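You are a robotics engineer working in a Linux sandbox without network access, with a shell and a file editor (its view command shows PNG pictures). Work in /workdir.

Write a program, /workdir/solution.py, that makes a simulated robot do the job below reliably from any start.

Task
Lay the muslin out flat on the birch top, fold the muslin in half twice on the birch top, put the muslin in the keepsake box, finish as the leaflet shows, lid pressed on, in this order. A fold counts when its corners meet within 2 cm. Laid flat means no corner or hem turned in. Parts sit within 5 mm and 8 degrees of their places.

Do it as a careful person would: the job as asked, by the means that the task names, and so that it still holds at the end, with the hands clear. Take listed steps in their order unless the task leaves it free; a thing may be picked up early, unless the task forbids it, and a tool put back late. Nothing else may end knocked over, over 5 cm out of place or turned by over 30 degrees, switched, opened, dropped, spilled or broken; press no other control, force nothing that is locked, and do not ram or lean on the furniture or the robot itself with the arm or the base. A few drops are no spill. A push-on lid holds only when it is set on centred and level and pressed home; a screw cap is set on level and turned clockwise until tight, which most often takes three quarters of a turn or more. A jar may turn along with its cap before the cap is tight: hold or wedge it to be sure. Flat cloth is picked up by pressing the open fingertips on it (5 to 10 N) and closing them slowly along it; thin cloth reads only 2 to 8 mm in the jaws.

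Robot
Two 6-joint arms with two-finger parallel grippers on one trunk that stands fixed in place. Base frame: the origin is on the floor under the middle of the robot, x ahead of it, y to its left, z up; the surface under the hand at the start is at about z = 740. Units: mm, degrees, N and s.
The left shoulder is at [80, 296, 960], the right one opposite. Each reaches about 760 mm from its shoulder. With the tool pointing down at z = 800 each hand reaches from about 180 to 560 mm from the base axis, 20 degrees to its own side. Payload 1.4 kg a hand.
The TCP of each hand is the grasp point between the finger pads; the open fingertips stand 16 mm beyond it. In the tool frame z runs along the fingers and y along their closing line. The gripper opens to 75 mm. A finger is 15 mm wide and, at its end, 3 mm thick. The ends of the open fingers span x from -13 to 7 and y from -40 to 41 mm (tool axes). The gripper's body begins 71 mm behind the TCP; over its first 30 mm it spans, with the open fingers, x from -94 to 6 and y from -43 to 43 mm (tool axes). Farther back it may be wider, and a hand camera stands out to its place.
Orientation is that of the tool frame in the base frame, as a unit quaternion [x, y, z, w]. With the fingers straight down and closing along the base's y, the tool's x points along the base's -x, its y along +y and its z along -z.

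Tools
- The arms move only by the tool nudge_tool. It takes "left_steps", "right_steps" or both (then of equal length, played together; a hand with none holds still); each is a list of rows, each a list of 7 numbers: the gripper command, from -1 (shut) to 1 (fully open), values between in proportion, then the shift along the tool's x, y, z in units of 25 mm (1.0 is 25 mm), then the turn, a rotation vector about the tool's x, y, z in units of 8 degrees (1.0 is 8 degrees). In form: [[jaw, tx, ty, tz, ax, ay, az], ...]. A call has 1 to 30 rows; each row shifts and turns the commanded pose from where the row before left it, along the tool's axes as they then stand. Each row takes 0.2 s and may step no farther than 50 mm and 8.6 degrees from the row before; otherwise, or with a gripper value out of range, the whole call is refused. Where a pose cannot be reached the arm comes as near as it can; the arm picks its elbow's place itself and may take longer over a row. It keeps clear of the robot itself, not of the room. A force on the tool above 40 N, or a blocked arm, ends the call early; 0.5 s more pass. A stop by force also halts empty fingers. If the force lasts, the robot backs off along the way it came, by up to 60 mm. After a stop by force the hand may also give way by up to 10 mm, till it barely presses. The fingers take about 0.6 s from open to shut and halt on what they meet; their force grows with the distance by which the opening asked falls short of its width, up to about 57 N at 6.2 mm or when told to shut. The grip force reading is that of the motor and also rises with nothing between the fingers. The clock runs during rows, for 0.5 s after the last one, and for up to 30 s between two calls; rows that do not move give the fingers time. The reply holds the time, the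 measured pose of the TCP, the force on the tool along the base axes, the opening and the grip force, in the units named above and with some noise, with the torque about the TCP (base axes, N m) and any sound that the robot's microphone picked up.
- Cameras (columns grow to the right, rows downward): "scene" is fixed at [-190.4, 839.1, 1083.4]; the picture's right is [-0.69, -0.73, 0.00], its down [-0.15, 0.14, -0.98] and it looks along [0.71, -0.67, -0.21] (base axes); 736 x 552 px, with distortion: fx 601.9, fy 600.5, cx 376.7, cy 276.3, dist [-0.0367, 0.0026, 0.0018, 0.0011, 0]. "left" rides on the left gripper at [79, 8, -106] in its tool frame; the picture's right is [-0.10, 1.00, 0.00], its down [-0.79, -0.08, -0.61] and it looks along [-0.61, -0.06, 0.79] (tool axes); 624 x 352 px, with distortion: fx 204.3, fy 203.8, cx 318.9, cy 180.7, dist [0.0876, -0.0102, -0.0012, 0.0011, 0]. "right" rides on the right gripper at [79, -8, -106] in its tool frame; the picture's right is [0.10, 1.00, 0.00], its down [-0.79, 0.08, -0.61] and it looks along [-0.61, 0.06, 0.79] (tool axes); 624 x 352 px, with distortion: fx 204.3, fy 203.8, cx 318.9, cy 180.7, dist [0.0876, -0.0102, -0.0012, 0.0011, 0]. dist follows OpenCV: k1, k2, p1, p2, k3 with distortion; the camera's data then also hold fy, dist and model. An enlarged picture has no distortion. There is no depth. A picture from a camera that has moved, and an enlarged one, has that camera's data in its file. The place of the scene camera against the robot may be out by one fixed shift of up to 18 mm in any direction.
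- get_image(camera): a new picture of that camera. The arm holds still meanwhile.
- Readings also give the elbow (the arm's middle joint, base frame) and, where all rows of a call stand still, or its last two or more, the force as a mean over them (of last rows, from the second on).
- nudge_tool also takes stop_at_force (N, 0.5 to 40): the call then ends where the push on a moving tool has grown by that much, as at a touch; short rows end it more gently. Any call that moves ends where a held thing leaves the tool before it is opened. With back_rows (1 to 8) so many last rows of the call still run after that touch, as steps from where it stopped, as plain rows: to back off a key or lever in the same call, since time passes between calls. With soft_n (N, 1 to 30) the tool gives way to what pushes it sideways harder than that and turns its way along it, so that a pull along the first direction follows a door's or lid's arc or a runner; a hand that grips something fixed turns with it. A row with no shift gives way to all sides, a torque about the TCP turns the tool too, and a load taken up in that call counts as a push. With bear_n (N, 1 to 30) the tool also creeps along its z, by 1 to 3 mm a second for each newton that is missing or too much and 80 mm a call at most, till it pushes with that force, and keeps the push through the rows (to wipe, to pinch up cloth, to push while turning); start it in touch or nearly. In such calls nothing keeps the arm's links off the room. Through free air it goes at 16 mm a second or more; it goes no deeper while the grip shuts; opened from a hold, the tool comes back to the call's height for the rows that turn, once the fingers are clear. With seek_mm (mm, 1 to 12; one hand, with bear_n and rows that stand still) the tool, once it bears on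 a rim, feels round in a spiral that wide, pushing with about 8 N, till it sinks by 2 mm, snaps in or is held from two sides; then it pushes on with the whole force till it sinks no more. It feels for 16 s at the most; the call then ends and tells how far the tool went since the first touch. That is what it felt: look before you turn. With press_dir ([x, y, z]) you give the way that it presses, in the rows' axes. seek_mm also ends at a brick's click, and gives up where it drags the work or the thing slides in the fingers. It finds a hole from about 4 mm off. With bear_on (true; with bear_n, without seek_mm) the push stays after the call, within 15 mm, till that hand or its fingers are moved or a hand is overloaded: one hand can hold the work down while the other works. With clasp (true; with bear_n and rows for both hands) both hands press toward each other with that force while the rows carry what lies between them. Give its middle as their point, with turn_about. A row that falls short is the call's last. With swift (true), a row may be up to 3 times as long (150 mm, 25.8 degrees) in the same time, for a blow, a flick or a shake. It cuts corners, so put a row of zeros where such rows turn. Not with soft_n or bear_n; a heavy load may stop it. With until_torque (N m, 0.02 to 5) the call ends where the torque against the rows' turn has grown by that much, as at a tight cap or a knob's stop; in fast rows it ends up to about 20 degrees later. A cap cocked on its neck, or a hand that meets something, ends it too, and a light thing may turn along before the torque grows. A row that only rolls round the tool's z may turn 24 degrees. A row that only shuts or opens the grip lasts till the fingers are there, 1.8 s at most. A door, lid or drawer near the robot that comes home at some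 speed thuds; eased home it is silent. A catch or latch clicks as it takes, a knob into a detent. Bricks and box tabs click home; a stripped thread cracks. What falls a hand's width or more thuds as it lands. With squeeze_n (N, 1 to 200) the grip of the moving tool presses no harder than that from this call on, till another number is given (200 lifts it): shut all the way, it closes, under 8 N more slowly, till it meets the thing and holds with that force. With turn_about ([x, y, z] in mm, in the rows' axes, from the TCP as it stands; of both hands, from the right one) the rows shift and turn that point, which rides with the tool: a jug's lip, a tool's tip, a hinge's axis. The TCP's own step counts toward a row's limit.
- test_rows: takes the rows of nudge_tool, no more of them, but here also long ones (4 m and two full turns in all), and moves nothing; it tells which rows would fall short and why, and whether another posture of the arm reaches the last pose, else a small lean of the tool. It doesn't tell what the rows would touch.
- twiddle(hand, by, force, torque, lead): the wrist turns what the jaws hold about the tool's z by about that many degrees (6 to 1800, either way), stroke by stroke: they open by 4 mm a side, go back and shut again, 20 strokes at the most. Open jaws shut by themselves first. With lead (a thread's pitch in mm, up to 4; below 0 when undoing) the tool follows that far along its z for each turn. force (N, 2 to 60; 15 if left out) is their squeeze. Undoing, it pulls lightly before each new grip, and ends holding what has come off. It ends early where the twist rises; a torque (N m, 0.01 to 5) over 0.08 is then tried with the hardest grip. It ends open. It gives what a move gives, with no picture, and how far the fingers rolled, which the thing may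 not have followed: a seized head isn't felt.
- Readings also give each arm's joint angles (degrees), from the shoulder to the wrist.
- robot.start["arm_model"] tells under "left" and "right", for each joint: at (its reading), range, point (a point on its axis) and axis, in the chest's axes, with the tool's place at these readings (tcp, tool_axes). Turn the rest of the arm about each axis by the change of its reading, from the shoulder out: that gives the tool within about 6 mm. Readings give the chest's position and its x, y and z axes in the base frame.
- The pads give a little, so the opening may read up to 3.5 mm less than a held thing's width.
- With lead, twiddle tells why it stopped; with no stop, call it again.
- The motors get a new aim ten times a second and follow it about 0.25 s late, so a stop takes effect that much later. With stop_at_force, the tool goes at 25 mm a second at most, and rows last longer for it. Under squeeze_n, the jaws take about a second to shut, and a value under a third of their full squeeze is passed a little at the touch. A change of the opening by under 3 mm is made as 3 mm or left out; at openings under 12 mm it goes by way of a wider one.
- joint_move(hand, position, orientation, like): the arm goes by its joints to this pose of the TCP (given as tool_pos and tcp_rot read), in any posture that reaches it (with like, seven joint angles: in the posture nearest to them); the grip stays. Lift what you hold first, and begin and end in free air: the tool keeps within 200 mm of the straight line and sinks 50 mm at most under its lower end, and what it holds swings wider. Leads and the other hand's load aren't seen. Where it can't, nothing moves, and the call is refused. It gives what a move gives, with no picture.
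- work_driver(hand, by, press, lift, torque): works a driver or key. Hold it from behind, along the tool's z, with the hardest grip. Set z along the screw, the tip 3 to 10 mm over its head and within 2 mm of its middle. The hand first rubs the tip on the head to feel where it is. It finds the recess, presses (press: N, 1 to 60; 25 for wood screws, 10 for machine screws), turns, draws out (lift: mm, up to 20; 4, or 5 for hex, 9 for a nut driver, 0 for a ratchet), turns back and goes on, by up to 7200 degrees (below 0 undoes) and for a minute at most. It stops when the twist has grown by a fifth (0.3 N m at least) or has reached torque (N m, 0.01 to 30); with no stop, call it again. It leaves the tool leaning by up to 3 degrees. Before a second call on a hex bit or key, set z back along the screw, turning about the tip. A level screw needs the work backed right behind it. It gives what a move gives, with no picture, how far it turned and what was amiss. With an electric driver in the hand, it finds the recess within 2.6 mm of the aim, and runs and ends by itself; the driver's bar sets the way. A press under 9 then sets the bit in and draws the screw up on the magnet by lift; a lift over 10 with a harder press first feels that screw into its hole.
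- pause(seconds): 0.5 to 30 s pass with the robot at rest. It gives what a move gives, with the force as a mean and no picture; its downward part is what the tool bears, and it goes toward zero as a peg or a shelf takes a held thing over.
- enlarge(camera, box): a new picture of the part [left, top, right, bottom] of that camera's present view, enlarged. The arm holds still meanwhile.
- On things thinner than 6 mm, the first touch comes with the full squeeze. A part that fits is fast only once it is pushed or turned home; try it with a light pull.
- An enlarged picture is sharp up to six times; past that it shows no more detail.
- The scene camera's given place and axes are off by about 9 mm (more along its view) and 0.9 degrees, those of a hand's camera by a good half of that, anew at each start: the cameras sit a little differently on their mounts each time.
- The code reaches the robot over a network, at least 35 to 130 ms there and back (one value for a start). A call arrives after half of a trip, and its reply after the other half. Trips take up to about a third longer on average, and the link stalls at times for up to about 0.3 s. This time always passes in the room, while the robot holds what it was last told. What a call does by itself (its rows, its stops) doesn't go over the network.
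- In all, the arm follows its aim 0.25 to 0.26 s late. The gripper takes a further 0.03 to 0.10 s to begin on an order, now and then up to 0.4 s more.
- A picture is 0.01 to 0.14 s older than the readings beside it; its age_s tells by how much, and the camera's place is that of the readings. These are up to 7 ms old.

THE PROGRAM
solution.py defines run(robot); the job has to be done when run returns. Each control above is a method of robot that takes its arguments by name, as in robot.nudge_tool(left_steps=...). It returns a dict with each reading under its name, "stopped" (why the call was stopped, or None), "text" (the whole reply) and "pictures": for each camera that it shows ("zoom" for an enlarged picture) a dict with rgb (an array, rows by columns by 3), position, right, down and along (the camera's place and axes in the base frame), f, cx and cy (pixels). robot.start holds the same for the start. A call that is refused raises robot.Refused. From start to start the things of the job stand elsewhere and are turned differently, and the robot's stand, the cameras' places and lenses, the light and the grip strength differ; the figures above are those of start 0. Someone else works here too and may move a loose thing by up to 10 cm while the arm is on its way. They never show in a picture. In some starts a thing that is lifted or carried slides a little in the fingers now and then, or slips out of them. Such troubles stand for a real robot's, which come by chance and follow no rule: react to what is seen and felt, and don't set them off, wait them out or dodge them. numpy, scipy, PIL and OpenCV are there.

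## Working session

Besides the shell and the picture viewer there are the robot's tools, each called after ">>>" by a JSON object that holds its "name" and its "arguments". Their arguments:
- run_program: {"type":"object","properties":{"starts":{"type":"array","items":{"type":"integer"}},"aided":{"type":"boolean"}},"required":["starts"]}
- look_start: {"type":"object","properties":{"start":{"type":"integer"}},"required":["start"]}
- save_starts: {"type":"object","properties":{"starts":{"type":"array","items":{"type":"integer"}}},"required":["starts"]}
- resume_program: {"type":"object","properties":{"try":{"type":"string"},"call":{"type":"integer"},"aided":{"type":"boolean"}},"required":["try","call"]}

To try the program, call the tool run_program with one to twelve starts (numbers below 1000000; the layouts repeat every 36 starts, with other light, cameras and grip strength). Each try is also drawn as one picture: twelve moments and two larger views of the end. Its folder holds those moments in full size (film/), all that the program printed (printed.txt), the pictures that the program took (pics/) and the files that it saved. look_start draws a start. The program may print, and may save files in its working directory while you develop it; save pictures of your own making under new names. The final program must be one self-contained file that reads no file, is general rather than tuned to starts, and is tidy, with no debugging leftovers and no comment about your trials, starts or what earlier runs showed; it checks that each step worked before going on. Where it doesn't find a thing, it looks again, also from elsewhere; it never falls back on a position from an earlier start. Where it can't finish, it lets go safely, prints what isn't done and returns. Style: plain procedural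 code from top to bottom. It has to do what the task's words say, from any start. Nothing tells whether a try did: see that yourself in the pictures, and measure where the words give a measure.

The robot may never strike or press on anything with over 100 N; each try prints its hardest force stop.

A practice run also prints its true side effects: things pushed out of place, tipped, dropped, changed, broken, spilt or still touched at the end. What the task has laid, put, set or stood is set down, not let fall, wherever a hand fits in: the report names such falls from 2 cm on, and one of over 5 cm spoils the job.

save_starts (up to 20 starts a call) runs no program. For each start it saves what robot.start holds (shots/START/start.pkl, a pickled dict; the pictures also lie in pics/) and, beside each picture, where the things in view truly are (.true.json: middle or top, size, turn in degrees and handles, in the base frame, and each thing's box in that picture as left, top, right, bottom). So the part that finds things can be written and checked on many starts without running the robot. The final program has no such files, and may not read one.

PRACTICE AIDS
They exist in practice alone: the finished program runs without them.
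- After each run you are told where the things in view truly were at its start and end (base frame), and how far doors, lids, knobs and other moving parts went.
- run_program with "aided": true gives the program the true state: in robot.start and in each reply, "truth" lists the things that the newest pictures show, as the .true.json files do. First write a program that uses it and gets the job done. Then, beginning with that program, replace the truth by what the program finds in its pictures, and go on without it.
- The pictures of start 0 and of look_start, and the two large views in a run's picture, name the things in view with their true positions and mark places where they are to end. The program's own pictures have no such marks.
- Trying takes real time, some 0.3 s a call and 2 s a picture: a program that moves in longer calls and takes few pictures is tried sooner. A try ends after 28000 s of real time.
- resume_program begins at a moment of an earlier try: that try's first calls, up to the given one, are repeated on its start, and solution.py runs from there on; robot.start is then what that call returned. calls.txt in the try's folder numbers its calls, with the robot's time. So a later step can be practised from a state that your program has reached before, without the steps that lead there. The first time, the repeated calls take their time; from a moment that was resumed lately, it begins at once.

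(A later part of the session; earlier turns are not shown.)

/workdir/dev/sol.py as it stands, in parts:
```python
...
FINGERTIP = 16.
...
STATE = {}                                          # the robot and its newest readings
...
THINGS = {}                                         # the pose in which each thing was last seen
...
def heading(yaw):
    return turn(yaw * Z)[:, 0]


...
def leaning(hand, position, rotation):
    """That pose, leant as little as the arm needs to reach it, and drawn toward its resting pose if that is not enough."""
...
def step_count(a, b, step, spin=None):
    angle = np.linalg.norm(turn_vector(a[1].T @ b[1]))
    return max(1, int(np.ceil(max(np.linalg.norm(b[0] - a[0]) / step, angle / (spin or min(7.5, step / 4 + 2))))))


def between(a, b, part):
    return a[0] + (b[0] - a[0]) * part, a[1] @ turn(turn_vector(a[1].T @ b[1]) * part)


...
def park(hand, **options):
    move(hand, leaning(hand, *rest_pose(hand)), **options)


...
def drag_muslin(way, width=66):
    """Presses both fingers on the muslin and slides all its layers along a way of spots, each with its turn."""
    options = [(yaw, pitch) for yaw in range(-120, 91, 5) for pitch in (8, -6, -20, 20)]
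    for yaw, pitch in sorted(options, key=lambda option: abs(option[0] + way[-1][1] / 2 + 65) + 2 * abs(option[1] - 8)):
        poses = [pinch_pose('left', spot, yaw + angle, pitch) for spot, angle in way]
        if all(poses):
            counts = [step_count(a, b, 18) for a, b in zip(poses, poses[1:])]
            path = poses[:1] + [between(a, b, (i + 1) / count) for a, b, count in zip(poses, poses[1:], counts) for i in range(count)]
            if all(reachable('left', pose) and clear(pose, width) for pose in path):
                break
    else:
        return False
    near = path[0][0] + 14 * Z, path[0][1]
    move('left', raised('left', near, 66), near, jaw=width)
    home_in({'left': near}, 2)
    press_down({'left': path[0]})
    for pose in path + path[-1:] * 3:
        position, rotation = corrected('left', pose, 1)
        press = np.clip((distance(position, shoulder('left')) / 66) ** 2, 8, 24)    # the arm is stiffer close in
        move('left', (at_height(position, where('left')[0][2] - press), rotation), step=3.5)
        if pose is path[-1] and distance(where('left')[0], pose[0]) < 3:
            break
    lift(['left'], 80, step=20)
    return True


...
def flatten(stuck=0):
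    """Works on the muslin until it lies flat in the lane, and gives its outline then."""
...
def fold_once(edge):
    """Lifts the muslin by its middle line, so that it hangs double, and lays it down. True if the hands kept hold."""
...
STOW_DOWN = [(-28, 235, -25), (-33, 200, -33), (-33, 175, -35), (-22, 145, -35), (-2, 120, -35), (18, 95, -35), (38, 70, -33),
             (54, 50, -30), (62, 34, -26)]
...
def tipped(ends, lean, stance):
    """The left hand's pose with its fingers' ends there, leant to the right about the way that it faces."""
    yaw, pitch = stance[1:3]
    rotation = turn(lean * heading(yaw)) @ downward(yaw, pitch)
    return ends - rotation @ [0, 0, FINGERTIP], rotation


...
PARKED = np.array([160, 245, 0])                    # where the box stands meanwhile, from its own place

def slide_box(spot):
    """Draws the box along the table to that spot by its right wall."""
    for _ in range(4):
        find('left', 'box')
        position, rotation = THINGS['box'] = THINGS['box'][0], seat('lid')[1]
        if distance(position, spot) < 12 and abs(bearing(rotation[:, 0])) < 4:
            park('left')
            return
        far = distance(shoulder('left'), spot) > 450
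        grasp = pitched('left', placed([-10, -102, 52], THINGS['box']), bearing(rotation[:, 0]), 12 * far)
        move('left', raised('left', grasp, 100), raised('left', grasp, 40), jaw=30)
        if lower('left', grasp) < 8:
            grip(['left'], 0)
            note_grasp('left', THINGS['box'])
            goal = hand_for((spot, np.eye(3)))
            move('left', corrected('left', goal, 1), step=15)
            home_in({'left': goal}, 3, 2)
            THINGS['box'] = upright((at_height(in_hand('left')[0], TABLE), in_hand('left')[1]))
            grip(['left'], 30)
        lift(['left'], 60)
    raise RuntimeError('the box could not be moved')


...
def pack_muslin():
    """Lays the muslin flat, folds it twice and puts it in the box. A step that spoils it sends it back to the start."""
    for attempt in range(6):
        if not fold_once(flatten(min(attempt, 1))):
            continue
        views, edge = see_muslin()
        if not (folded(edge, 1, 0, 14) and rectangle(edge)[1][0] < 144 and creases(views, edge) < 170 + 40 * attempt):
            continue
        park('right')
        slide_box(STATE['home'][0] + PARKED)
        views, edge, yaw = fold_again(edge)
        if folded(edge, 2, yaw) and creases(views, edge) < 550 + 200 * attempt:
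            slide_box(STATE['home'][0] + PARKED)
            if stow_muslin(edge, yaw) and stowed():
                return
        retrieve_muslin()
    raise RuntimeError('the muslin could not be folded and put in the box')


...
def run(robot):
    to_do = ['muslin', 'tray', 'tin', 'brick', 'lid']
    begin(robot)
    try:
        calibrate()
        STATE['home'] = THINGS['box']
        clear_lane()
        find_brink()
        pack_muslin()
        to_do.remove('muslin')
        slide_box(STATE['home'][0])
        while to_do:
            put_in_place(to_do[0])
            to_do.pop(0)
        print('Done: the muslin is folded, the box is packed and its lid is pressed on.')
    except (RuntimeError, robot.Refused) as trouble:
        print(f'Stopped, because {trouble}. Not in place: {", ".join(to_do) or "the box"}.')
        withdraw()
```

```bash
cd /workdir; cat src/p2_see.py src/p4_parts.py
```

```text
# ---------------------------------------------------------------- pictures

BALANCE = {}                                        # colour gains that give the wood one hue in both cameras


def balance_colours(hand, rgb):
    pixels = cv2.blur(rgb.astype(np.float32), (3, 3)).reshape(-1, 3) + 4
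    red, blue = np.log(pixels[:, 0] / pixels[:, 1]), np.log(pixels[:, 2] / pixels[:, 1])
    warm = (pixels[:, 0] > 70) & (red > .1) & (blue < -.2)
    warm &= blue < np.median(blue[warm])
    gains = np.exp([.17 - np.median(red[warm]), 0, -.33 - np.median(blue[warm])])
    BALANCE[hand] = (gains / np.median(pixels[warm, 1])).astype(np.float32)


def as_view(hand, shot):
    position, rotation = reading(hand)
    axes = np.array([shot['right'], shot['down'], shot['along']]).T
    return {'hand': hand, 'rgb': shot['rgb'] * BALANCE[hand], 'joints': joints(hand, reading(hand)),
            'mount': (rotation.T @ (shot['position'] - position), rotation.T @ axes),
            'focal': np.array([shot['f'], shot.get('fy', shot['f'])]), 'centre': np.array([shot['cx'], shot['cy']]),
            'dist': np.array(shot.get('dist', np.zeros(5)), float)}


def picture(hand):
    return as_view(hand, STATE['robot'].get_image(camera=hand)['pictures'][hand])


def camera(view, error=None, play_in_joints=0):
    error = ERROR[view['hand']] if error is None else error
    position, rotation = true_pose(view['hand'], view['joints'] + play_in_joints, error)
    return position + rotation @ (view['mount'][0] + error[6:9]), rotation @ view['mount'][1] @ turn(error[9:12])


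def project(view, points, eye=None):
    """Where points show in the picture; far outside it for those that the lens does not take in."""
    position, rotation = eye or camera(view)
    local = (points - position) @ rotation
    u, v = np.moveaxis(local[..., :2] / np.maximum(local[..., 2:], 1e-3), -1, 0)
    k1, k2, p1, p2, k3 = view['dist']
    r = np.minimum(u * u + v * v, 6)
    gain = 1 + r * (k1 + r * (k2 + r * k3))
    bent = [u * gain + 2 * p1 * u * v + p2 * (r + 2 * u * u), v * gain + p1 * (r + 2 * v * v) + 2 * p2 * u * v]
    return np.stack(bent, -1) * view['focal'] + view['centre']


def sample(image, pixels, outside=0.):
    return map_coordinates(image, [pixels[..., 1], pixels[..., 0]], order=1, cval=outside, output=float)


def colour(view, name):
    """A map of the picture that is positive where it shows that colour."""
    if name not in view:
        r, g, b = np.moveaxis(cv2.GaussianBlur(view['rgb'], (0, 0), .7) + .03, -1, 0)
        red, blue = np.log(r / g), np.log(b / g)
        view[name] = {
            'dark': lambda: .36 - np.maximum(np.maximum(r, g), b),
            'blue': lambda: np.minimum(blue - red - .12, blue + .02),
            'green': lambda: np.minimum(-red - .04, .04 - blue),
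            'red': lambda: red - blue / 2 - .62,
            'pink': lambda: np.minimum(red - .28, blue + .08),
            'wood': lambda: np.minimum(np.minimum(red - .03, .4 - red), -blue - .14),
            'white': lambda: .16 - np.hypot(red - .01, blue + .05),
            'grey': lambda: .2 - np.hypot(red + .05, blue - .02),
        }[name]()
        if name != 'dark':
            view[name] = np.minimum(view[name], .1 - colour(view, 'dark'))
    return view[name]


def ground(middle, size, z, step):
    """A level grid of points about middle; its rows go along x and its columns along y."""
    spans = [middle[i] + np.arange(-size[i] / 2, size[i] / 2 + step / 2, step) for i in range(2)]
    xs, ys = np.meshgrid(*spans, indexing='ij')
    return np.dstack([xs, ys, np.full_like(xs, z)])


# ---------------------------------------------------------------- fitting shapes to outlines

def cuboid(size, spacing=6.):
    """Points on a cuboid's edges, each with the edge's direction and the normals of its two faces."""
    low, high = np.array([[-size[0] / 2, -size[1] / 2, 0], [size[0] / 2, size[1] / 2, size[2]]])
    axes, edges = np.eye(3), []
    for along, a, b in ((0, 1, 2), (1, 0, 2), (2, 0, 1)):
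        for sign_a, sign_b in ((-1, -1), (-1, 1), (1, -1), (1, 1)):
            corner = np.where(axes[a] * sign_a + axes[b] * sign_b > 0, high, low)
            for run in np.arange(spacing / 2, size[along] - 1, spacing):
                edges.append([corner + axes[along] * run, axes[along], axes[a] * sign_a, axes[b] * sign_b])
    return np.array(edges)


def top_edges(edges):
    """Those edges of an upright shape that run round its top, made to count from every side."""
    top = edges[edges[:, 3, 2] + edges[:, 2, 2] > .5]
    return np.stack([top[:, 0], top[:, 1], 0 * top[:, 1] + Z, (top[:, 2] + top[:, 3] - Z) / 10 - Z], 1)


SIZE = {'box': (208, 208, 70), 'lid': (216, 216, 20), 'tray': (56, 199, 20), 'tin': (41, 41, 25), 'brick': (45, 25, 24)}
SYMMETRY = {'box': 90, 'lid': 90, 'tray': 180, 'tin': 15, 'brick': 180}
COLOUR = {'box': 'blue', 'lid': 'blue', 'tray': 'white', 'tin': 'grey', 'brick': 'red'}
EDGES = {'box': cuboid(SIZE['box']), 'lid': cuboid(SIZE['lid']), 'brick': cuboid((44, 24, 23.5), 2.),
         'tray': top_edges(cuboid(SIZE['tray'], 3.)),
         'tin': top_edges(np.array([[20.6 * heading(a) + 25 * Z, heading(a + 90), heading(a), Z] for a in range(0, 360, 6)]))}
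CONTRASTS = {                                       # other colours, and a mix of channels that falls toward them
    'blue': [(('wood', 'white'), (-1, 0, 1))],
    'white': [(('wood', 'white'), (0, 0, 1)), (('blue', 'green'), (1, 0, 0))],
    'grey': [(('wood',), (-1, 0, 1)), (('white', 'blue', 'green'), (1, 0, 0))],
    'red': [(('wood', 'white', 'blue', 'green'), (1, -1, 0))]}


def outline(view, edges, pose, eye):
    """Those edge points that bound the shape in this view: the points, their pixels and outward normals."""
    points = placed(edges[:, 0], pose)
    along, face_a, face_b = (edges[:, i] @ pose[1].T for i in (1, 2, 3))
    pixels = project(view, points, eye)
    keep = np.sum((eye[0] - points) * face_a, 1) * np.sum((eye[0] - points) * face_b, 1) < 0
    keep &= np.all((pixels > 4) & (pixels < np.array(view['rgb'].shape[1::-1]) - 5), 1)
    points, pixels = points[keep], pixels[keep]
    normals = (project(view, points + along[keep], eye) - pixels)[:, ::-1] * [1, -1]
    outward = project(view, points + (face_a + face_b)[keep], eye) - pixels
    normals *= (np.sign(np.sum(normals * outward, 1)) / np.linalg.norm(normals, axis=1))[:, None]
    return edges[keep, 0], pixels, normals


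def borders(view, expected, inner, outer, weights, reach):
    """Moves each outline point along its normal to where the inner colour meets an outer one."""
    points, pixels, normals = expected
    offsets = np.arange(-reach - 2.5, reach + 2.6, .5)
    line = pixels[:, None] + offsets[:, None] * normals[:, None]
    level = sample(view['rgb'] @ np.float32(weights), line)
    fall = level[:, 3:-7] - level[:, 7:-3]
    beyond = np.max([sample(colour(view, name), line) for name in outer], 0)
    valid = (sample(colour(view, inner), line)[:, :-10] > 0) & (beyond[:, 10:] > 0) & (fall > .05)
    offsets, rows = offsets[5:-5], np.arange(len(points))[:, None]
    best = np.argmax(fall * valid * (1 - .4 * abs(offsets) / reach), 1)[:, None]
    near = np.clip(best + np.arange(-2, 3), 0, len(offsets) - 1)
    share = np.maximum(fall[rows, near] - fall[rows, best] / 2, 1e-9)
    found = pixels + normals * (np.sum(offsets[near] * share, 1) / share.sum(1))[:, None]
    keep = valid[rows, best].ravel()
    return points[keep], found[keep], normals[keep]


def seen_borders(view, name, pose, eye, reach):
    sunk = name == 'brick' and over('box', pose[0]) and 25 < pose[0][2] - TABLE < 50
    expected = outline(view, EDGES[name][EDGES[name][:, 0, 2] >= 18 * sunk], pose, eye)
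    found = [borders(view, expected, COLOUR[name], *contrast, reach) for contrast in CONTRASTS[COLOUR[name]]]
    return [np.concatenate(part) for part in zip(*found)]


def gaps(view, seen, pose, eye):
    points, pixels, normals = seen
    return np.sum((project(view, placed(points, pose), eye) - pixels) * normals, 1)


def improve(misfit, x, scale):
    """One least-squares step. misfit gives gaps, of which the wide ones count less, and doubts in units of one."""
    gap, doubt = misfit(x)
    errors = np.r_[gap, doubt]
    slopes = np.array([np.concatenate(misfit(x + nudge)) - errors for nudge in np.eye(len(x)) * 1e-3]) / 1e-3
    weights = np.r_[.3 / (scale ** 2 + gap ** 2), np.ones(len(doubt))]
    return x - np.linalg.solve((slopes * weights) @ slopes.T, slopes @ (weights * errors))


def nudged(pose, change):
    return pose[0] + change[:3], turn(change[3:6]) @ pose[1]


# ---------------------------------------------------------------- calibration

CALIBRATION_POSES = {                               # x, y, z, yaw, pitch, roll
    'left': [(290, 340, 990, -60, 30, 0), (290, 200, 1020, -80, -10, 20), (310, 280, 890, -80, 0, 30),
             (310, 120, 890, -60, 10, 30), (290, -30, 960, 20, -15, -10), (300, 70, 890, 40, -10, -30),
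             (310, 340, 920, 70, -20, -30)],
    'right': [(290, -170, 890, -60, -20, 20), (300, 10, 890, -30, 0, -10), (320, 0, 950, 0, 10, 0),
              (380, -10, 960, 30, 10, 10), (300, -90, 900, 70, 30, -20), (260, -270, 970, 80, 20, 0),
              (290, -300, 900, 30, 20, 20)]}
BACKLASH = [.2, .08, .08, .15, .15, .15]
FINGER_ENDS = np.array([[5.3, -39.8, FINGERTIP], [5.3, 39.8, FINGERTIP]])


def square_matches(view, grid, step):
    """For each yaw and place on the grid, how well a blue square of the lid's size fits the view there."""
    pixels = project(view, grid)
    evidence = np.float32(sample(colour(view, 'blue'), pixels) > 0) - (sample(colour(view, 'wood'), pixels) > 0)
    local = ground((0, 0), (360, 360), 0, step)
    matches = []
    for yaw in range(0, 90, 5):
        size = np.max(abs(local @ turn(yaw * Z)), -1)
        pattern = np.float32(size < 108) - 1.5 * np.float32((size > 112) & (size < 135))
        matches.append(cv2.filter2D(evidence, -1, pattern / np.sum(size < 108), borderType=cv2.BORDER_CONSTANT))
    return np.array(matches)


def rough_squares(views):
    """Rough poses of the two blue squares on the table: the box, which stands to the left, and the lid."""
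    grid = ground((380, 0), (560, 1160), TABLE + 40, 8.)
    matches = np.array([square_matches(view, grid, 8.) for view in views])
    total, poses = np.maximum(matches.max(1), 0).sum(0), []
    for _ in range(2):
        middle = grid.reshape(-1, 3)[total.argmax()]
        yaw = 5. * np.maximum(matches[:, :, distance(grid, middle) < 50].max(2), 0).sum(0).argmax()
        poses.append((at_height(middle, TABLE), turn(wrap(yaw, 90) * Z)))
        total[distance(grid, middle) < 210] = 0
    return sorted(poses, key=lambda pose: -pose[0][1])


def finger_ends(views):
    """The pixels of the open fingers' ends, which stand still while the background changes."""
    zoom = 4
    level = np.percentile([view['rgb'][..., 0] for view in views], 70, axis=0).astype(np.float32)
    level = cv2.resize(level, None, fx=zoom, fy=zoom, interpolation=cv2.INTER_CUBIC)
    ends = []
    for guess in project(views[0], FINGER_ENDS, views[0]['mount']):
        left, top = ((guess - 30) * zoom).astype(int)
        window = level[top:top + 60 * zoom, left:left + 60 * zoom]
        dark = np.uint8(window < (np.percentile(window, 3) + np.percentile(window, 65)) / 2)
        _, labels, stats, _ = cv2.connectedComponentsWithStats(dark)
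        rows, columns = np.nonzero(labels == 1 + stats[1:, 4].argmax())
        ends.append([columns[rows <= rows.min() + zoom].mean() + left, rows.min() + top])
    return (np.array(ends) + .5) / zoom - .5


def fit_arms(views):
    """Finds both arms' errors, and the poses of box and lid, that explain all views. Gives the worst view's gap."""
    rough = rough_squares(views)
    own = {hand: [view for view in views if view['hand'] == hand] for hand in HANDS}
    ends = {hand: finger_ends(own[hand]) for hand in HANDS}
    arm = [.7, .7, 1, 2.5, 2.5, 2.5, 6, 6, 6, .4, .4, .4, 15, 6, 4]
    spread = np.r_[arm, arm, [50, 50, .7, .01, .01, 15], [50, 50, 6, 2, 2, 15], BACKLASH * len(views)]
    x = np.zeros(len(spread))

    def unpack(x):
        errors = {'left': x[:15], 'right': x[15:30]}
        eyes = [camera(view, errors[view['hand']], play) for view, play in zip(views, x[42:].reshape(-1, 6))]
        return errors, [nudged(rough[0], x[30:36]), nudged(rough[1], x[36:42])], eyes

    def arm_doubts(hand, error):
        """The fingers' ends show where they are, and the readings are right within millimetres at rest."""
        view, q = own[hand][0], joints(hand, rest_pose(hand))
        eye = view['mount'][0] + error[6:9], view['mount'][1] @ turn(error[9:12])
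        return np.r_[(project(view, FINGER_ENDS, eye) - ends[hand]).ravel() / .6,
                     (true_pose(hand, q, error)[0] - tool_pose(hand, q)[0]) / 4]

    def view_gaps(x):
        _, poses, eyes = unpack(x)
        return [np.concatenate([gaps(view, part, pose, eye) for part, pose in zip(both, poses)])
                for view, both, eye in zip(views, seen, eyes)]

    def misfit(x):
        return np.concatenate(view_gaps(x)), np.r_[x / spread, arm_doubts('left', x[:15]), arm_doubts('right', x[15:30])]

    for reach in (40, 30, 22, 15, 9, 5, 3, 3):
        _, poses, eyes = unpack(x)
        seen = [[seen_borders(view, name, pose, eye, reach) for name, pose in zip(('box', 'lid'), poses)]
                for view, eye in zip(views, eyes)]
        x = improve(misfit, x, reach / 5)
    errors, (THINGS['box'], THINGS['lid']), _ = unpack(x)
    ERROR.update(errors)
    return max(np.median(abs(gap)) if len(gap) > 15 else np.inf for gap in view_gaps(x))


def calibrate():
    for _ in range(3):
        views = []
        for hand in HANDS:
            ERROR[hand] = np.zeros(15)
            park(hand, jaw=75)
        for hand in HANDS:
            for pose in CALIBRATION_POSES[hand]:
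                move(hand, (np.array(pose[:3], float), downward(*pose[3:])), rest=2)
                views.append(picture(hand))
            park(hand)
        if fit_arms(views) < .5:
            return
    raise RuntimeError('the box and its lid were not found')


def begin(robot):
    STATE.update(robot=robot, reply=robot.start)
    for hand in HANDS:
        AIM[hand], JAW[hand] = reading(hand), 75.
        balance_colours(hand, robot.start['pictures'][hand]['rgb'])


# ---------------------------------------------------------------- finding the parts

STANDING = (10, 10, 2, 4, 4, 10)                    # how far a pose may be off: shifts and turns
FALLEN = (15, 15, 12, 15, 15, 15)
LEVEL = (15, 15, .7, .1, .1, 10)
IN_HAND = (4, 4, 3, 5, 5, 5)
GUESSES = {'brick': [(0, 0, 0, 0, 0, yaw) for yaw in range(0, 180, 45)], 'tin': [(x, 0, 0, 0, 0, 0) for x in (0, -12)]}


def over(name, points, margin=0.):
    """Which points lie within a thing's outline, seen from above."""
    return np.all(abs((points - THINGS[name][0]) @ THINGS[name][1])[..., :2] < np.divide(SIZE[name][:2], 2) + margin, -1)
< truncated lines 298-340 >
...[yaw] - unlikely))
    best = np.argmax(matches[yaw] - unlikely)
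    return (grid.reshape(-1, 3)[best], turn(wrap(yaw, SYMMETRY[name]) * Z)), matches[yaw].flat[best]


def fit(name, views, pose, spread, reaches=(9, 7, 5, 3, 3)):
    """Moves a pose until the thing's outline lies on its borders, in the last view's frame. None if they don't bear it out."""
    spread = np.r_[spread, .4, 1.5 * np.tile(BACKLASH, len(views) - 1)]
    x = np.zeros(len(spread))

    def eyes(x):
        return [camera(view, None, play) for view, play in zip(views, [*x[7:].reshape(-1, 6), 0])]

    def view_gaps(x):
        return [gaps(view, part, nudged(pose, x), eye) + x[6] for view, part, eye in zip(views, seen, eyes(x))]

    for reach in reaches:
        seen = [seen_borders(view, name, nudged(pose, x), eye, reach) for view, eye in zip(views, eyes(x))]
        x = improve(lambda x: (np.concatenate(view_gaps(x)), x / spread), x, reach / 5)
    counts = [np.sum(abs(gap) < 1.2) for gap in view_gaps(x)]
    return nudged(pose, x) if counts[-1] >= 18 and min(counts) >= 8 and sum(counts) >= 20 * len(views) else None


def look(hand, target, yaw, back=135):
    """A picture, taken facing about along yaw, that shows the target just short of the fingertips."""
    tries = [(splay, pitch, roll) for splay in range(-45, 46, 15) for pitch in range(-32, 50, 8) for roll in (0, 12, 24)]
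    for splay, pitch, roll in sorted(tries, key=lambda option: np.dot(np.square(option), (1, 1, 2))):
        rotation = downward(yaw + splay, pitch, -roll)
        pose = target - rotation @ [25 - back / 3, 0, back], rotation
        if reachable(hand, pose, 5) and clear(pose, 75, 20):
            move(hand, pose, jaw=75, rest=2)
            break
    return picture(hand)


def doubt(name, pose):
    return LEVEL if name == 'box' else FALLEN if over('box', pose[0], SIZE[name][1] / 2) else STANDING


def recognise(name, views, pose, match):
    """Fits a thing to the views, beginning at about the pose in which it seems to stand. True if they bear it out."""
    guesses = [nudged(pose, change) for change in GUESSES.get(name, [np.zeros(6)]) if match > .5]
    if name != 'box' and name in THINGS and over('box', THINGS[name][0]):
        guesses.append(THINGS[name])
    fits = list(filter(None, (fit(name, views, guess, doubt(name, guess)) for guess in guesses)))
    if fits:
        THINGS[name] = max(fits, key=lambda pose: sum(len(seen_borders(view, name, pose, camera(view), 2)[0]) for view in views))
    return bool(fits)


def locate(hand, name):
    """Looks for a thing where it was last seen and then all over the hand's side. Gives the views that show it."""
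    home, middle, close = STATE['home'][0], SIZE[name][2] / 2 * Z, 200 if COLOUR[name] == 'blue' else 135
    places = [(THINGS[name][0] + middle, close)] if name in THINGS else []
    places += [(home + [x, y, 0], 200) for y in {'left': (-260, 0), 'right': (-620, -340)}[hand] for x in (180, 30)]
    for target, back in places:
        for _ in range(2):
            views = [look(hand, target, azimuth(hand, target) / 2 + splay, back) for splay in (-20, 20)]
            pose, match = search(name, views, target)
            if recognise(name, views, pose, match):
                return views
            if match < .35:
                break
            target, back = pose[0] + middle, close
    return None


def find(hand, name):
    views = locate(hand, name)
    if not views:
        raise RuntimeError(f'the {name} was not found')
    return views


# ---------------------------------------------------------------- carrying the parts

GRIPS = {                                           # how high the fingers end; the thing's width at each yaw of the hand
    'tray': (7, {0: 49.3, 180: 49.3}), 'brick': (13, {0: 25, 90: 45, 180: 25, 270: 45}),
    'tin': (12, dict.fromkeys(range(0, 360, 15), 41)), 'lid': (27, dict.fromkeys(range(0, 360, 15), 27.5))}


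def upright(pose):
    return pose[0], turn(bearing(pose[1][:, 0]) * Z)


def facing(rotation):
    return bearing(rotation[:, 1]) - 90


def grasp_options(hand, name, final):
    """Ways of taking a thing, each with a cost: the hand's pose, the thing's width there, and the opening."""
    (height, widths), (position, rotation) = GRIPS[name], THINGS[name]
    for side, width in widths.items():
        yaw = bearing(rotation[:, 0]) + side
        away, crosswise = wrap(yaw - azimuth(hand, position)), width > min(widths.values())
        if abs(away) > 115 or final and crosswise:
            continue
        ends = placed(height * Z, THINGS[name]) - 8 * (name == 'tray') * heading(yaw)
        cost = 400 * crosswise + (wrap(yaw) if final else away / 2) ** 2 / 10
        for pitch in range(-40, 41, 5):
            for roll in (0, -8, 8, -16, 16, -24, 24):
                axes = downward(yaw, pitch, roll)
                for room, extra in ((26, 0), (14, 300)):
                    yield cost + extra + pitch ** 2 + 6 * roll ** 2, (ends - axes @ [0, 0, FINGERTIP], axes), width, min(width + room, 75)


def plan(hand, name, goal, final):
    """A way of taking a thing, and the thing's pose at the goal, that the arm reaches with room to spare."""
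    start = upright(THINGS[name])
    period = SYMMETRY[name] if final or COLOUR[name] in ('blue', 'white') else 15

    def free(pose, jaw):
        return reachable(hand, pose, 5) and reachable(hand, (pose[0] + 45 * Z, pose[1]), 2) and clear(pose, jaw, 3, name)

    for _, grasp, width, jaw in sorted(grasp_options(hand, name, final), key=lambda option: option[0]):
        if free(grasp, jaw) and clear(grasp, width, 0, name):
            spins = [goal[1] @ turn(k * Z) @ start[1].T for k in range(0, 360, period)]
            spin = min(spins, key=lambda spin: abs(wrap(facing(spin @ grasp[1]) - (not final) * azimuth(hand, goal[0]) / 2)))
            end = goal[0] + spin @ (grasp[0] - start[0]), spin @ grasp[1]
            if reachable(hand, end, 5) if final else free(end, jaw):
                return grasp, width, jaw, (goal[0], spin @ start[1])
    return None


def lower(hand, pose, beyond=0.):
    """Lowers the hand in short steps to that pose, or beyond it, till it is held up. Gives how much too high it stays."""
    before = where(hand)[0][2], aimed(hand)[0][2]
    while aimed(hand)[0][2] > before[1] - 13:
        z = where(hand)[0][2]
        rest = z - pose[0][2] + beyond
        step = min(rest, np.clip(rest - 30, 4, 12))
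        if rest < 1.5 or not move(hand, corrected(hand, (at_height(pose[0], z - step), pose[1])), step=8):
            break
        if where(hand)[0][2] < before[0] - 2:
            before = where(hand)[0][2], aimed(hand)[0][2]
    return where(hand)[0][2] - pose[0][2]


def holds(hand):
    return JAW[hand] == 0 and abs(opening(hand) + 1 - STATE['width']) < 4.5


def note_grasp(hand, pose):
    position, rotation = where(hand)
    STATE['grasp'] = rotation.T @ (pose[0] - position), rotation.T @ pose[1]


def in_hand(hand):
    """Where the held thing is."""
    pose = where(hand)
    return placed(STATE['grasp'][0], pose), pose[1] @ STATE['grasp'][1]


def hand_for(pose, above=0.):
    """The hand's pose that brings the held thing to that pose, or so far above it."""
    rotation = pose[1] @ STATE['grasp'][1].T
    return pose[0] + above * Z - rotation @ STATE['grasp'][0], rotation


def release(hand, room):
    """Stops pressing, opens the fingers by that much beyond the thing's width, and lifts them off it."""
    if aimed(hand)[0][2] < where(hand)[0][2] - 4:
        move(hand, where(hand), step=12)
    grip([hand], min(STATE['width'] + room, 75))
    lift([hand], 30, step=10)
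    lift([hand], 60)


def take(hand, name, goal, final=False):
    """Finds a thing and takes it. Gives the pose that it is to have at the goal, or None."""
    views = locate(hand, name)
    way = views and plan(hand, name, goal, final)
    if not way:
        return None
    grasp, _, jaw, _ = way
    move(hand, raised(hand, grasp, 100), raised(hand, grasp, 50), jaw=jaw, rest=2)
    seen = fit(name, views + [picture(hand)], THINGS[name], doubt(name, THINGS[name]), (5, 3, 3))
    if not seen:
        return None
    THINGS[name] = seen
    grasp, STATE['width'], jaw, goal = plan(hand, name, goal, final) or way
    move(hand, raised(hand, grasp, 50), raised(hand, grasp, 30), step=20, jaw=jaw)
    if lower(hand, grasp) < 5:
        grip([hand], 0)
        note_grasp(hand, upright(seen))
    if holds(hand):
        return goal
    release(hand, jaw - STATE['width'])
    return None


def carry(hand, name, *poses):
    """Moves the hand through these poses. False, with the hand lifted, if the thing has slipped out of it."""
    for pose in poses:
        move(hand, leaning(hand, *pose), step=22)
        position, rotation = upright(in_hand(hand))
        THINGS[name] = at_height(position, resting_heights(name, position)), rotation
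        if not holds(hand):
            release(hand, 20)
            return False
    return True


def set_down(hand, name, goal):
    """Carries the held thing low over the table to that pose and sets it down."""
    height = 90 if over('box', THINGS[name][0], SIZE[name][1] / 2) else 42
    up = at_height(aimed(hand)[0], hand_for(goal, height)[0][2]), aimed(hand)[1]
    if not carry(hand, name, up, hand_for(goal, height), hand_for(goal, 18)):
        return False
    lower(hand, hand_for(goal), 12)
    release(hand, 20)
    THINGS[name] = goal
    return True


def bring(name, spot):
    """Sets a thing down at that spot, with the hand on its side or else with the other one."""
    for attempt in range(7):
        hand = HANDS[bool(THINGS[name][0][1] < STATE['middle'][1] + 50) != (attempt % 3 == 2)]
        goal = take(hand, name, (spot, np.eye(3)))
        done = goal and set_down(hand, name, goal)
        park(hand)
        if done:
            return
    raise RuntimeError(f'the {name} could not be moved')


# ---------------------------------------------------------------- packing

HOLDER = {'tray': 'box', 'tin': 'tray', 'brick': 'tray', 'lid': 'box'}
SEATS = {'tray': (70.3, -.3, 36), 'tin': (-1.2, -.2, 3.5), 'brick': (.4, 81, 3.5), 'lid': (0, 0, 55)}
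HOVER = {'tray': 48, 'tin': 30, 'brick': 30, 'lid': 42}


def seat(name, like=None):
    """A part's place in its holder, turned as nearly like that pose as its symmetry allows."""
    position, rotation = THINGS[HOLDER[name]]
    yaw = wrap(bearing(rotation[:, 0]), 90)
    spin = 0 if like is None else bearing(like[1][:, 0]) - yaw
    return placed(SEATS[name], (position, turn(yaw * Z))), turn((yaw + spin - wrap(spin, SYMMETRY[name])) * Z)


def see_holder(name, views, spread):
    """Fits the box to the views, and the tray in it if the part goes there. True if they show the part's holder."""
    seen = fit('box', views, THINGS['box'], spread)
    THINGS['box'] = seen or THINGS['box']
    if HOLDER[name] == 'tray':
        seen = fit('tray', views, seat('tray'), (3, 3, 1, .3, .3, 1.5), (6, 4, 3, 3))
        THINGS['tray'] = seen or seat('tray')
    return bool(seen)


def look_at_held(name):
    """Notes from a picture how the held part truly sits in the hand. Gives that view."""
    view = picture('left')
    seen = fit(name, [view], in_hand('left'), IN_HAND)
    if seen:
        note_grasp('left', seen)
    return view


def insert(name, goal, aside):
    """Lines the held part up over its place, or that far aside, and lowers it. True if it has come down all the way."""
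    seen = False
    for _ in range(4):
        home_in({'left': hand_for(goal, HOVER[name])}, .8, 2)
        seen |= see_holder(name, [look_at_held(name)], (1.2, 4, .5, .1, .1, 1))
        goal = nudged(seat(name, goal), np.r_[aside, 0, 0, 0, 0])
        if seen and np.all(abs(in_hand('left')[0] - goal[0])[:2] < [1.6, .6]) or not holds('left'):
            break
    short = 4 * (name == 'brick')                   # the fingers don't fit into the brick's compartment
    return seen and holds('left') and -7 < lower('left', hand_for(goal, short), 0 if short else 10) < 5.5 and holds('left')


def hook_lid(goal):
    """Lowers the tilted lid's near right corner past the box's, draws it against the box, and levels it there."""
    def hand_at(across, height, tilt):
        return hand_for((goal[0] + [across, across, height], turn(tilt * unit(X - Y)) @ goal[1]))

    move('left', hand_at(-6, 42, 5))
    home_in({'left': hand_at(-6, 42, 5)}, 2, 2)
    look_at_held('lid')
    lower('left', hand_at(-6, 19, 5))
    for way in ((-2, 19, 5), (2, 19, 5), (5, 19, 5), (6, 16, 4), (7, 13, 2.5), (8, 10, 1), (9, 7, 0), (9, 4, 0)):
        move('left', corrected('left', hand_at(*way)), step=8)
    high = holds('left') and lower('left', (at_height(where('left')[0], hand_at(0, 0, 0)[0][2]), hand_at(0, 0, 0)[1]), 10)
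    THINGS['box'] = at_height(in_hand('left')[0], TABLE), THINGS['box'][1]
    return holds('left') and high < 2


def press_home():
    """Pushes the held lid down, harder and harder, until it snaps on."""
    for _ in range(8):
        if STATE['snapped'] or not shift('left', -8 * Z, step=8, rest=1):
            break
    return STATE['snapped']


def seated(name):
    """Whether the part is seen to sit in its place."""
    views = [look('left', seat(name)[0] + SIZE[name][2] * Z, yaw, 170 if name == 'lid' else 120) for yaw in (-25, 15)]
    see_holder(name, views, LEVEL)
    goal = seat(name)
    seen = fit(name, views, goal, (3, 3, 4, 6, 6, 4), (6, 4, 3, 3))
    THINGS[name] = seen or goal
    return bool(seen) and np.all(abs(seen[0] - goal[0]) < 6) and np.linalg.norm(turn_vector(seen[1] @ goal[1].T)) < 8


def pack(name):
    """Takes a part with the left hand and sets it in its place. True if it then sits there."""
    goal = take('left', name, seat(name), True)
    if not goal:
        return False
    hover = hand_for(goal, TABLE + 97 - goal[0][2])
    if not carry('left', name, raised('left', aimed('left'), 25)):
        return False
    look_at_held(name)
    beside = hover[0] + (placed([0, -125 - SIZE[name][1] / 2, 0], THINGS['box']) - goal[0])[1] * Y
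    if not carry('left', name, (beside, hover[1]), hover):
        return False
    for aside in ((0, 0), (-1.2, -.5), (-1.8, .5)):
        if not carry('left', name, hand_for(goal, HOVER[name])):
            return False
        if hook_lid(goal) and press_home() if name == 'lid' else insert(name, goal, aside):
            release('left', 6)
            return seated(name) and (name != 'lid' or STATE['snapped'])
    if holds('left'):
        set_down('left', name, (STATE['middle'], goal[1]))
    return False


def put_in_place(name):
    for _ in range(6):
        if distance(THINGS[name][0], STATE['middle']) > 40:
            bring(name, STATE['middle'])
        see_holder(name, find('left', 'box'), LEVEL)
        done = pack(name) or over('box', THINGS[name][0]) and name != 'lid' and seated(name)
        park('left')
        if done:
            return
    raise RuntimeError(f'the {name} is not in its place')
```

```bash
cd /workdir; awk 'length>130{print FILENAME":"FNR": "$0}' src/*.py; python -m pyflakes dev/sol.py 2>&1 | head; cat dev/chk.py
```

```text
src/p3_cloth.py:10: BLOCKS = [('box', (101 * x, 101 * y, 35), (4 + 100 * abs(y), 4 + 100 * abs(x), 35)) for x, y in ((1, 0), (-1, 0), (0, 1), (0, -1))]
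src/p3_cloth.py:116:                 line = cv2.fitLine(np.float32(local[(across < .25) & (along > .1) & (along < part)]), cv2.DIST_L1, 0, .01, .01).ravel()
src/p3_cloth.py:459:             path = poses[:1] + [between(a, b, (i + 1) / count) for a, b, count in zip(poses, poses[1:], counts) for i in range(count)]
src/p4_parts.py:160:                     yield cost + extra + pitch ** 2 + 6 * roll ** 2, (ends - axes @ [0, 0, FINGERTIP], axes), width, min(width + room, 75)
src/p5_brink.py:6: SCOOP_CORNER = [(66, -8, 75), (56, -43, 75), (6.5, -43, 75), (7.5, -33, 75), (10, -22, 75), (17, -12, 75), (19, -2, 75), (18, 0, 18)]
src/p5_brink.py:214:             poses = [leaning('left', *tipped(THINGS['box'][0] - 6 * heading(way[1]) + run * heading(way[1] + 90) + z * Z, lean, way))
python3.13: No module named pyflakes
import symtable,builtins,sys
src=open('/workdir/solution.py').read(); t=symtable.symtable(src,'s','exec')
G={s.get_name() for s in t.get_symbols() if s.is_assigned() or s.is_imported() or s.is_namespace()}|set(dir(builtins))
def walk(t,path):
    for s in t.get_symbols():
        if s.is_global() and s.is_referenced() and s.get_name() not in G: print('UNDEFINED',s.get_name(),path)
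    for c in t.get_children(): walk(c,path+[c.get_name()])
walk(t,[])
import runpy; runpy.run_path('/workdir/solution.py')
```

```bash
cd /workdir; python - <<'E'
def sub(p,a,b):
    s=open(p).read(); assert s.count(a)==1,(p,a); open(p,'w').write(s.replace(a,b))
p='src/p3_cloth.py'
sub(p,"""BLOCKS = [('box', (101 * x, 101 * y, 35), (4 + 100 * abs(y), 4 + 100 * abs(x), 35)) for x, y in ((1, 0), (-1, 0), (0, 1), (0, -1))]
""","""BLOCKS = [('box', (101 * x, 101 * y, 35), (4 + 100 * abs(y), 4 + 100 * abs(x), 35))
          for x, y in ((1, 0), (-1, 0), (0, 1), (0, -1))]
""")
sub(p,"""                line = cv2.fitLine(np.float32(local[(across < .25) & (along > .1) & (along < part)]), cv2.DIST_L1, 0, .01, .01).ravel()
""","""                side = np.float32(local[(across < .25) & (along > .1) & (along < part)])
                line = cv2.fitLine(side, cv2.DIST_L1, 0, .01, .01).ravel()
""")
sub(p,"""            counts = [step_count(a, b, 18) for a, b in zip(poses, poses[1:])]
            path = poses[:1] + [between(a, b, (i + 1) / count) for a, b, count in zip(poses, poses[1:], counts) for i in range(count)]
""","""            legs = [(a, b, step_count(a, b, 18)) for a, b in zip(poses, poses[1:])]
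            path = poses[:1] + [between(a, b, (i + 1) / count) for a, b, count in legs for i in range(count)]
""")
p='src/p4_parts.py'
sub(p,"""                for room, extra in ((26, 0), (14, 300)):
                    yield cost + extra + pitch ** 2 + 6 * roll ** 2, (ends - axes @ [0, 0, FINGERTIP], axes), width, min(width + room, 75)
""","""                pose = ends - axes @ [0, 0, FINGERTIP], axes
                for room, extra in ((26, 0), (14, 300)):
                    yield cost + extra + pitch ** 2 + 6 * roll ** 2, pose, width, min(width + room, 75)
""")
p='src/p5_brink.py'
sub(p,"""SCOOP_CORNER = [(66, -8, 75), (56, -43, 75), (6.5, -43, 75), (7.5, -33, 75), (10, -22, 75), (17, -12, 75), (19, -2, 75), (18, 0, 18)]
""","""SCOOP_CORNER = [(66, -8, 75), (56, -43, 75), (6.5, -43, 75), (7.5, -33, 75), (10, -22, 75), (17, -12, 75), (19, -2, 75),
                (18, 0, 18)]
""")
sub(p,"""            poses = [leaning('left', *tipped(THINGS['box'][0] - 6 * heading(way[1]) + run * heading(way[1] + 90) + z * Z, lean, way))
                     for run, z, lean in STOW_DOWN]
""","""            middle = THINGS['box'][0] - 6 * heading(way[1])
            poses = [leaning('left', *tipped(middle + run * heading(way[1] + 90) + z * Z, lean, way))
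                     for run, z, lean in STOW_DOWN]
""")
p='src/p6_job.py'
sub(p,"""def slide_box(spot):""","""def announce(news):
    print(f'{STATE["reply"]["time_s"]:.0f} s: {news}.')


def slide_box(spot):""")
sub(p,"""        if not fold_once(flatten(min(attempt, 1))):
            continue
""","""        edge = flatten(min(attempt, 1))
        announce('the muslin lies flat')
        if not fold_once(edge):
            continue
""")
sub(p,"""            continue
        park('right')
""","""            continue
        announce('the muslin is folded once')
        park('right')
""")
sub(p,"""attempt:
            slide_box(STATE['home'][0] + PARKED)
""","""attempt:
            announce('the muslin is folded twice')
            slide_box(STATE['home'][0] + PARKED)
""")
sub(p,"""        to_do.remove('muslin')
""","""        announce(f'the {to_do.pop(0)} is in the box')
""")
sub(p,"""            to_do.pop(0)
""","""            announce(f'the {to_do.pop(0)} is in its place')
""")
sub(p,"except (RuntimeError, robot.Refused) as trouble:","except Exception as trouble:")
E
cat src/p[1-8]*.py > solution.py; cp solution.py dev/sol.py; python dev/chk.py; awk 'length>130' solution.py; sed -n 1,60p src/p4_parts.py | sed -n 10,60p; sed -n '/^def pack_muslin/,$p' solution.py; cp -r src dev/src_132
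```

```text
def over(name, points, margin=0.):
    """Which points lie within a thing's outline, seen from above."""
    return np.all(abs((points - THINGS[name][0]) @ THINGS[name][1])[..., :2] < np.divide(SIZE[name][:2], 2) + margin, -1)


def resting_heights(name, points):
    """About how high a thing would stand at these points."""
    if name == 'box':
        return np.full(points.shape[:-1], TABLE)
    in_box = {'lid': 62, 'tray': 38}.get(name) or np.where('tray' in THINGS and over('tray', points), 44, 14)
    return TABLE + np.where(over('box', points), in_box, 3)


def roundness(view, pixels, radius):
    """How well the picture's edges run round each point of a grid, at that many cells from it."""
    slopes = [np.gradient(cv2.GaussianBlur(np.log(sample(view['rgb'][..., i], pixels) + .1), (0, 0), .6)) for i in (0, 2)]
    field = sum((a + 1j * b) ** 2 for a, b in slopes) / (sum(a * a + b * b for a, b in slopes) + .002)
    local = ground((0, 0), (24, 24), 0, 1)[..., :2] @ [1, 1j]
    ring = (abs(abs(local) - radius) < .8) * np.exp(2j * np.angle(local))
    return sum(cv2.filter2D(part(field), -1, part(ring) / abs(ring).sum()) for part in (np.real, np.imag))


def search(name, views, target):
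    """The pose in which a thing best explains the views, best near target, and how well (up to 1)."""
    size, step, own = np.array(SIZE[name]), 6. if COLOUR[name] == 'blue' else 2.5, COLOUR[name]
    grid = ground(target if name == 'box' else STATE['home'][0] + [55, -320, 0], (430, 970), TABLE, step)
    grid[..., 2] = resting_heights(name, grid)
    pixels = [project(view, grid + size[2] * (.5 if name == 'brick' else .95) * Z) for view in views]
    others = {'blue': ['wood'], 'red': ['wood', 'white', 'blue', 'green']}.get(own, ['wood', 'blue', 'green', 'red'])
    votes = np.array([np.where(sample(colour(view, own), at) > 0, 1, -1 * np.any(
        [sample(colour(view, hue), at) > 0 for hue in others], 0)) for view, at in zip(views, pixels)])
    evidence = np.float32(votes.sum(0) / np.maximum(abs(votes).sum(0), 1))
    alike = {'box': 'lid', 'lid': 'box', 'tin': 'tray'}.get(name)
    if alike and not over('box', THINGS['tray' if name == 'tin' else 'lid'][0], 108 * (name != 'tin')):
        evidence[over(alike, grid)] = 0
    local, matches = ground((0, 0), [2 * step * np.ceil(size.max() * .75 / step + 6)] * 2, 0, step), {}
    for yaw in range(0, SYMMETRY[name], 6 if size.max() > 100 else 15):
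        beyond = np.max((abs(local @ turn(yaw * Z)) - size / 2)[..., :2], -1) + step * (name == 'tin')
        inside, ring = beyond < 0, (beyond > 2 * step) & (beyond < 5 * step)
        pattern = np.float32(inside / inside.sum() - ring / ring.sum()) / 2
        matches[yaw] = cv2.filter2D(evidence, -1, pattern, borderType=cv2.BORDER_CONSTANT)
    if name == 'tin':
        rings = [cv2.dilate(roundness(view, at, size[0] / 2 / step), np.ones((3, 3))) for view, at in zip(views, pixels)]
        matches[0] = np.where(over('box', grid), np.mean(rings, 0) * (evidence > 0) * .8, matches[0])
    unlikely = np.maximum(distance(grid, target) - 120, 0) / 700
    yaw = max(matches, key=lambda yaw: np.max(matches[yaw] - unlikely))
    best = np.argmax(matches[yaw] - unlikely)
    return (grid.reshape(-1, 3)[best], turn(wrap(yaw, SYMMETRY[name]) * Z)), matches[yaw].flat[best]

def pack_muslin():
    """Lays the muslin flat, folds it twice and puts it in the box. A step that spoils it sends it back to the start."""
    for attempt in range(6):
        edge = flatten(min(attempt, 1))
        announce('the muslin lies flat')
        if not fold_once(edge):
            continue
        views, edge = see_muslin()
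        if not (folded(edge, 1, 0, 14) and rectangle(edge)[1][0] < 144 and creases(views, edge) < 170 + 40 * attempt):
            continue
        announce('the muslin is folded once')
        park('right')
        slide_box(STATE['home'][0] + PARKED)
        views, edge, yaw = fold_again(edge)
        if folded(edge, 2, yaw) and creases(views, edge) < 550 + 200 * attempt:
            announce('the muslin is folded twice')
            slide_box(STATE['home'][0] + PARKED)
            if stow_muslin(edge, yaw) and stowed():
                return
        retrieve_muslin()
    raise RuntimeError('the muslin could not be folded and put in the box')


def withdraw():
    """Sets down whatever a hand holds, and takes both hands clear."""
    for hand in HANDS:
        if JAW[hand] == 0 and opening(hand) > 8:
            lower(hand, (at_height(where(hand)[0], TABLE + FINGERTIP), where(hand)[1]))
        grip([hand], 75)
        lift([hand], 100)
        park(hand)


def run(robot):
    to_do = ['muslin', 'tray', 'tin', 'brick', 'lid']
    begin(robot)
    try:
        calibrate()
        STATE['home'] = THINGS['box']
        clear_lane()
        find_brink()
        pack_muslin()
        announce(f'the {to_do.pop(0)} is in the box')
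        slide_box(STATE['home'][0])
        while to_do:
            put_in_place(to_do[0])
            announce(f'the {to_do.pop(0)} is in its place')
        print('Done: the muslin is folded, the box is packed and its lid is pressed on.')
    except Exception as trouble:
        print(f'Stopped, because {trouble}. Not in place: {", ".join(to_do) or "the box"}.')
        withdraw()
```

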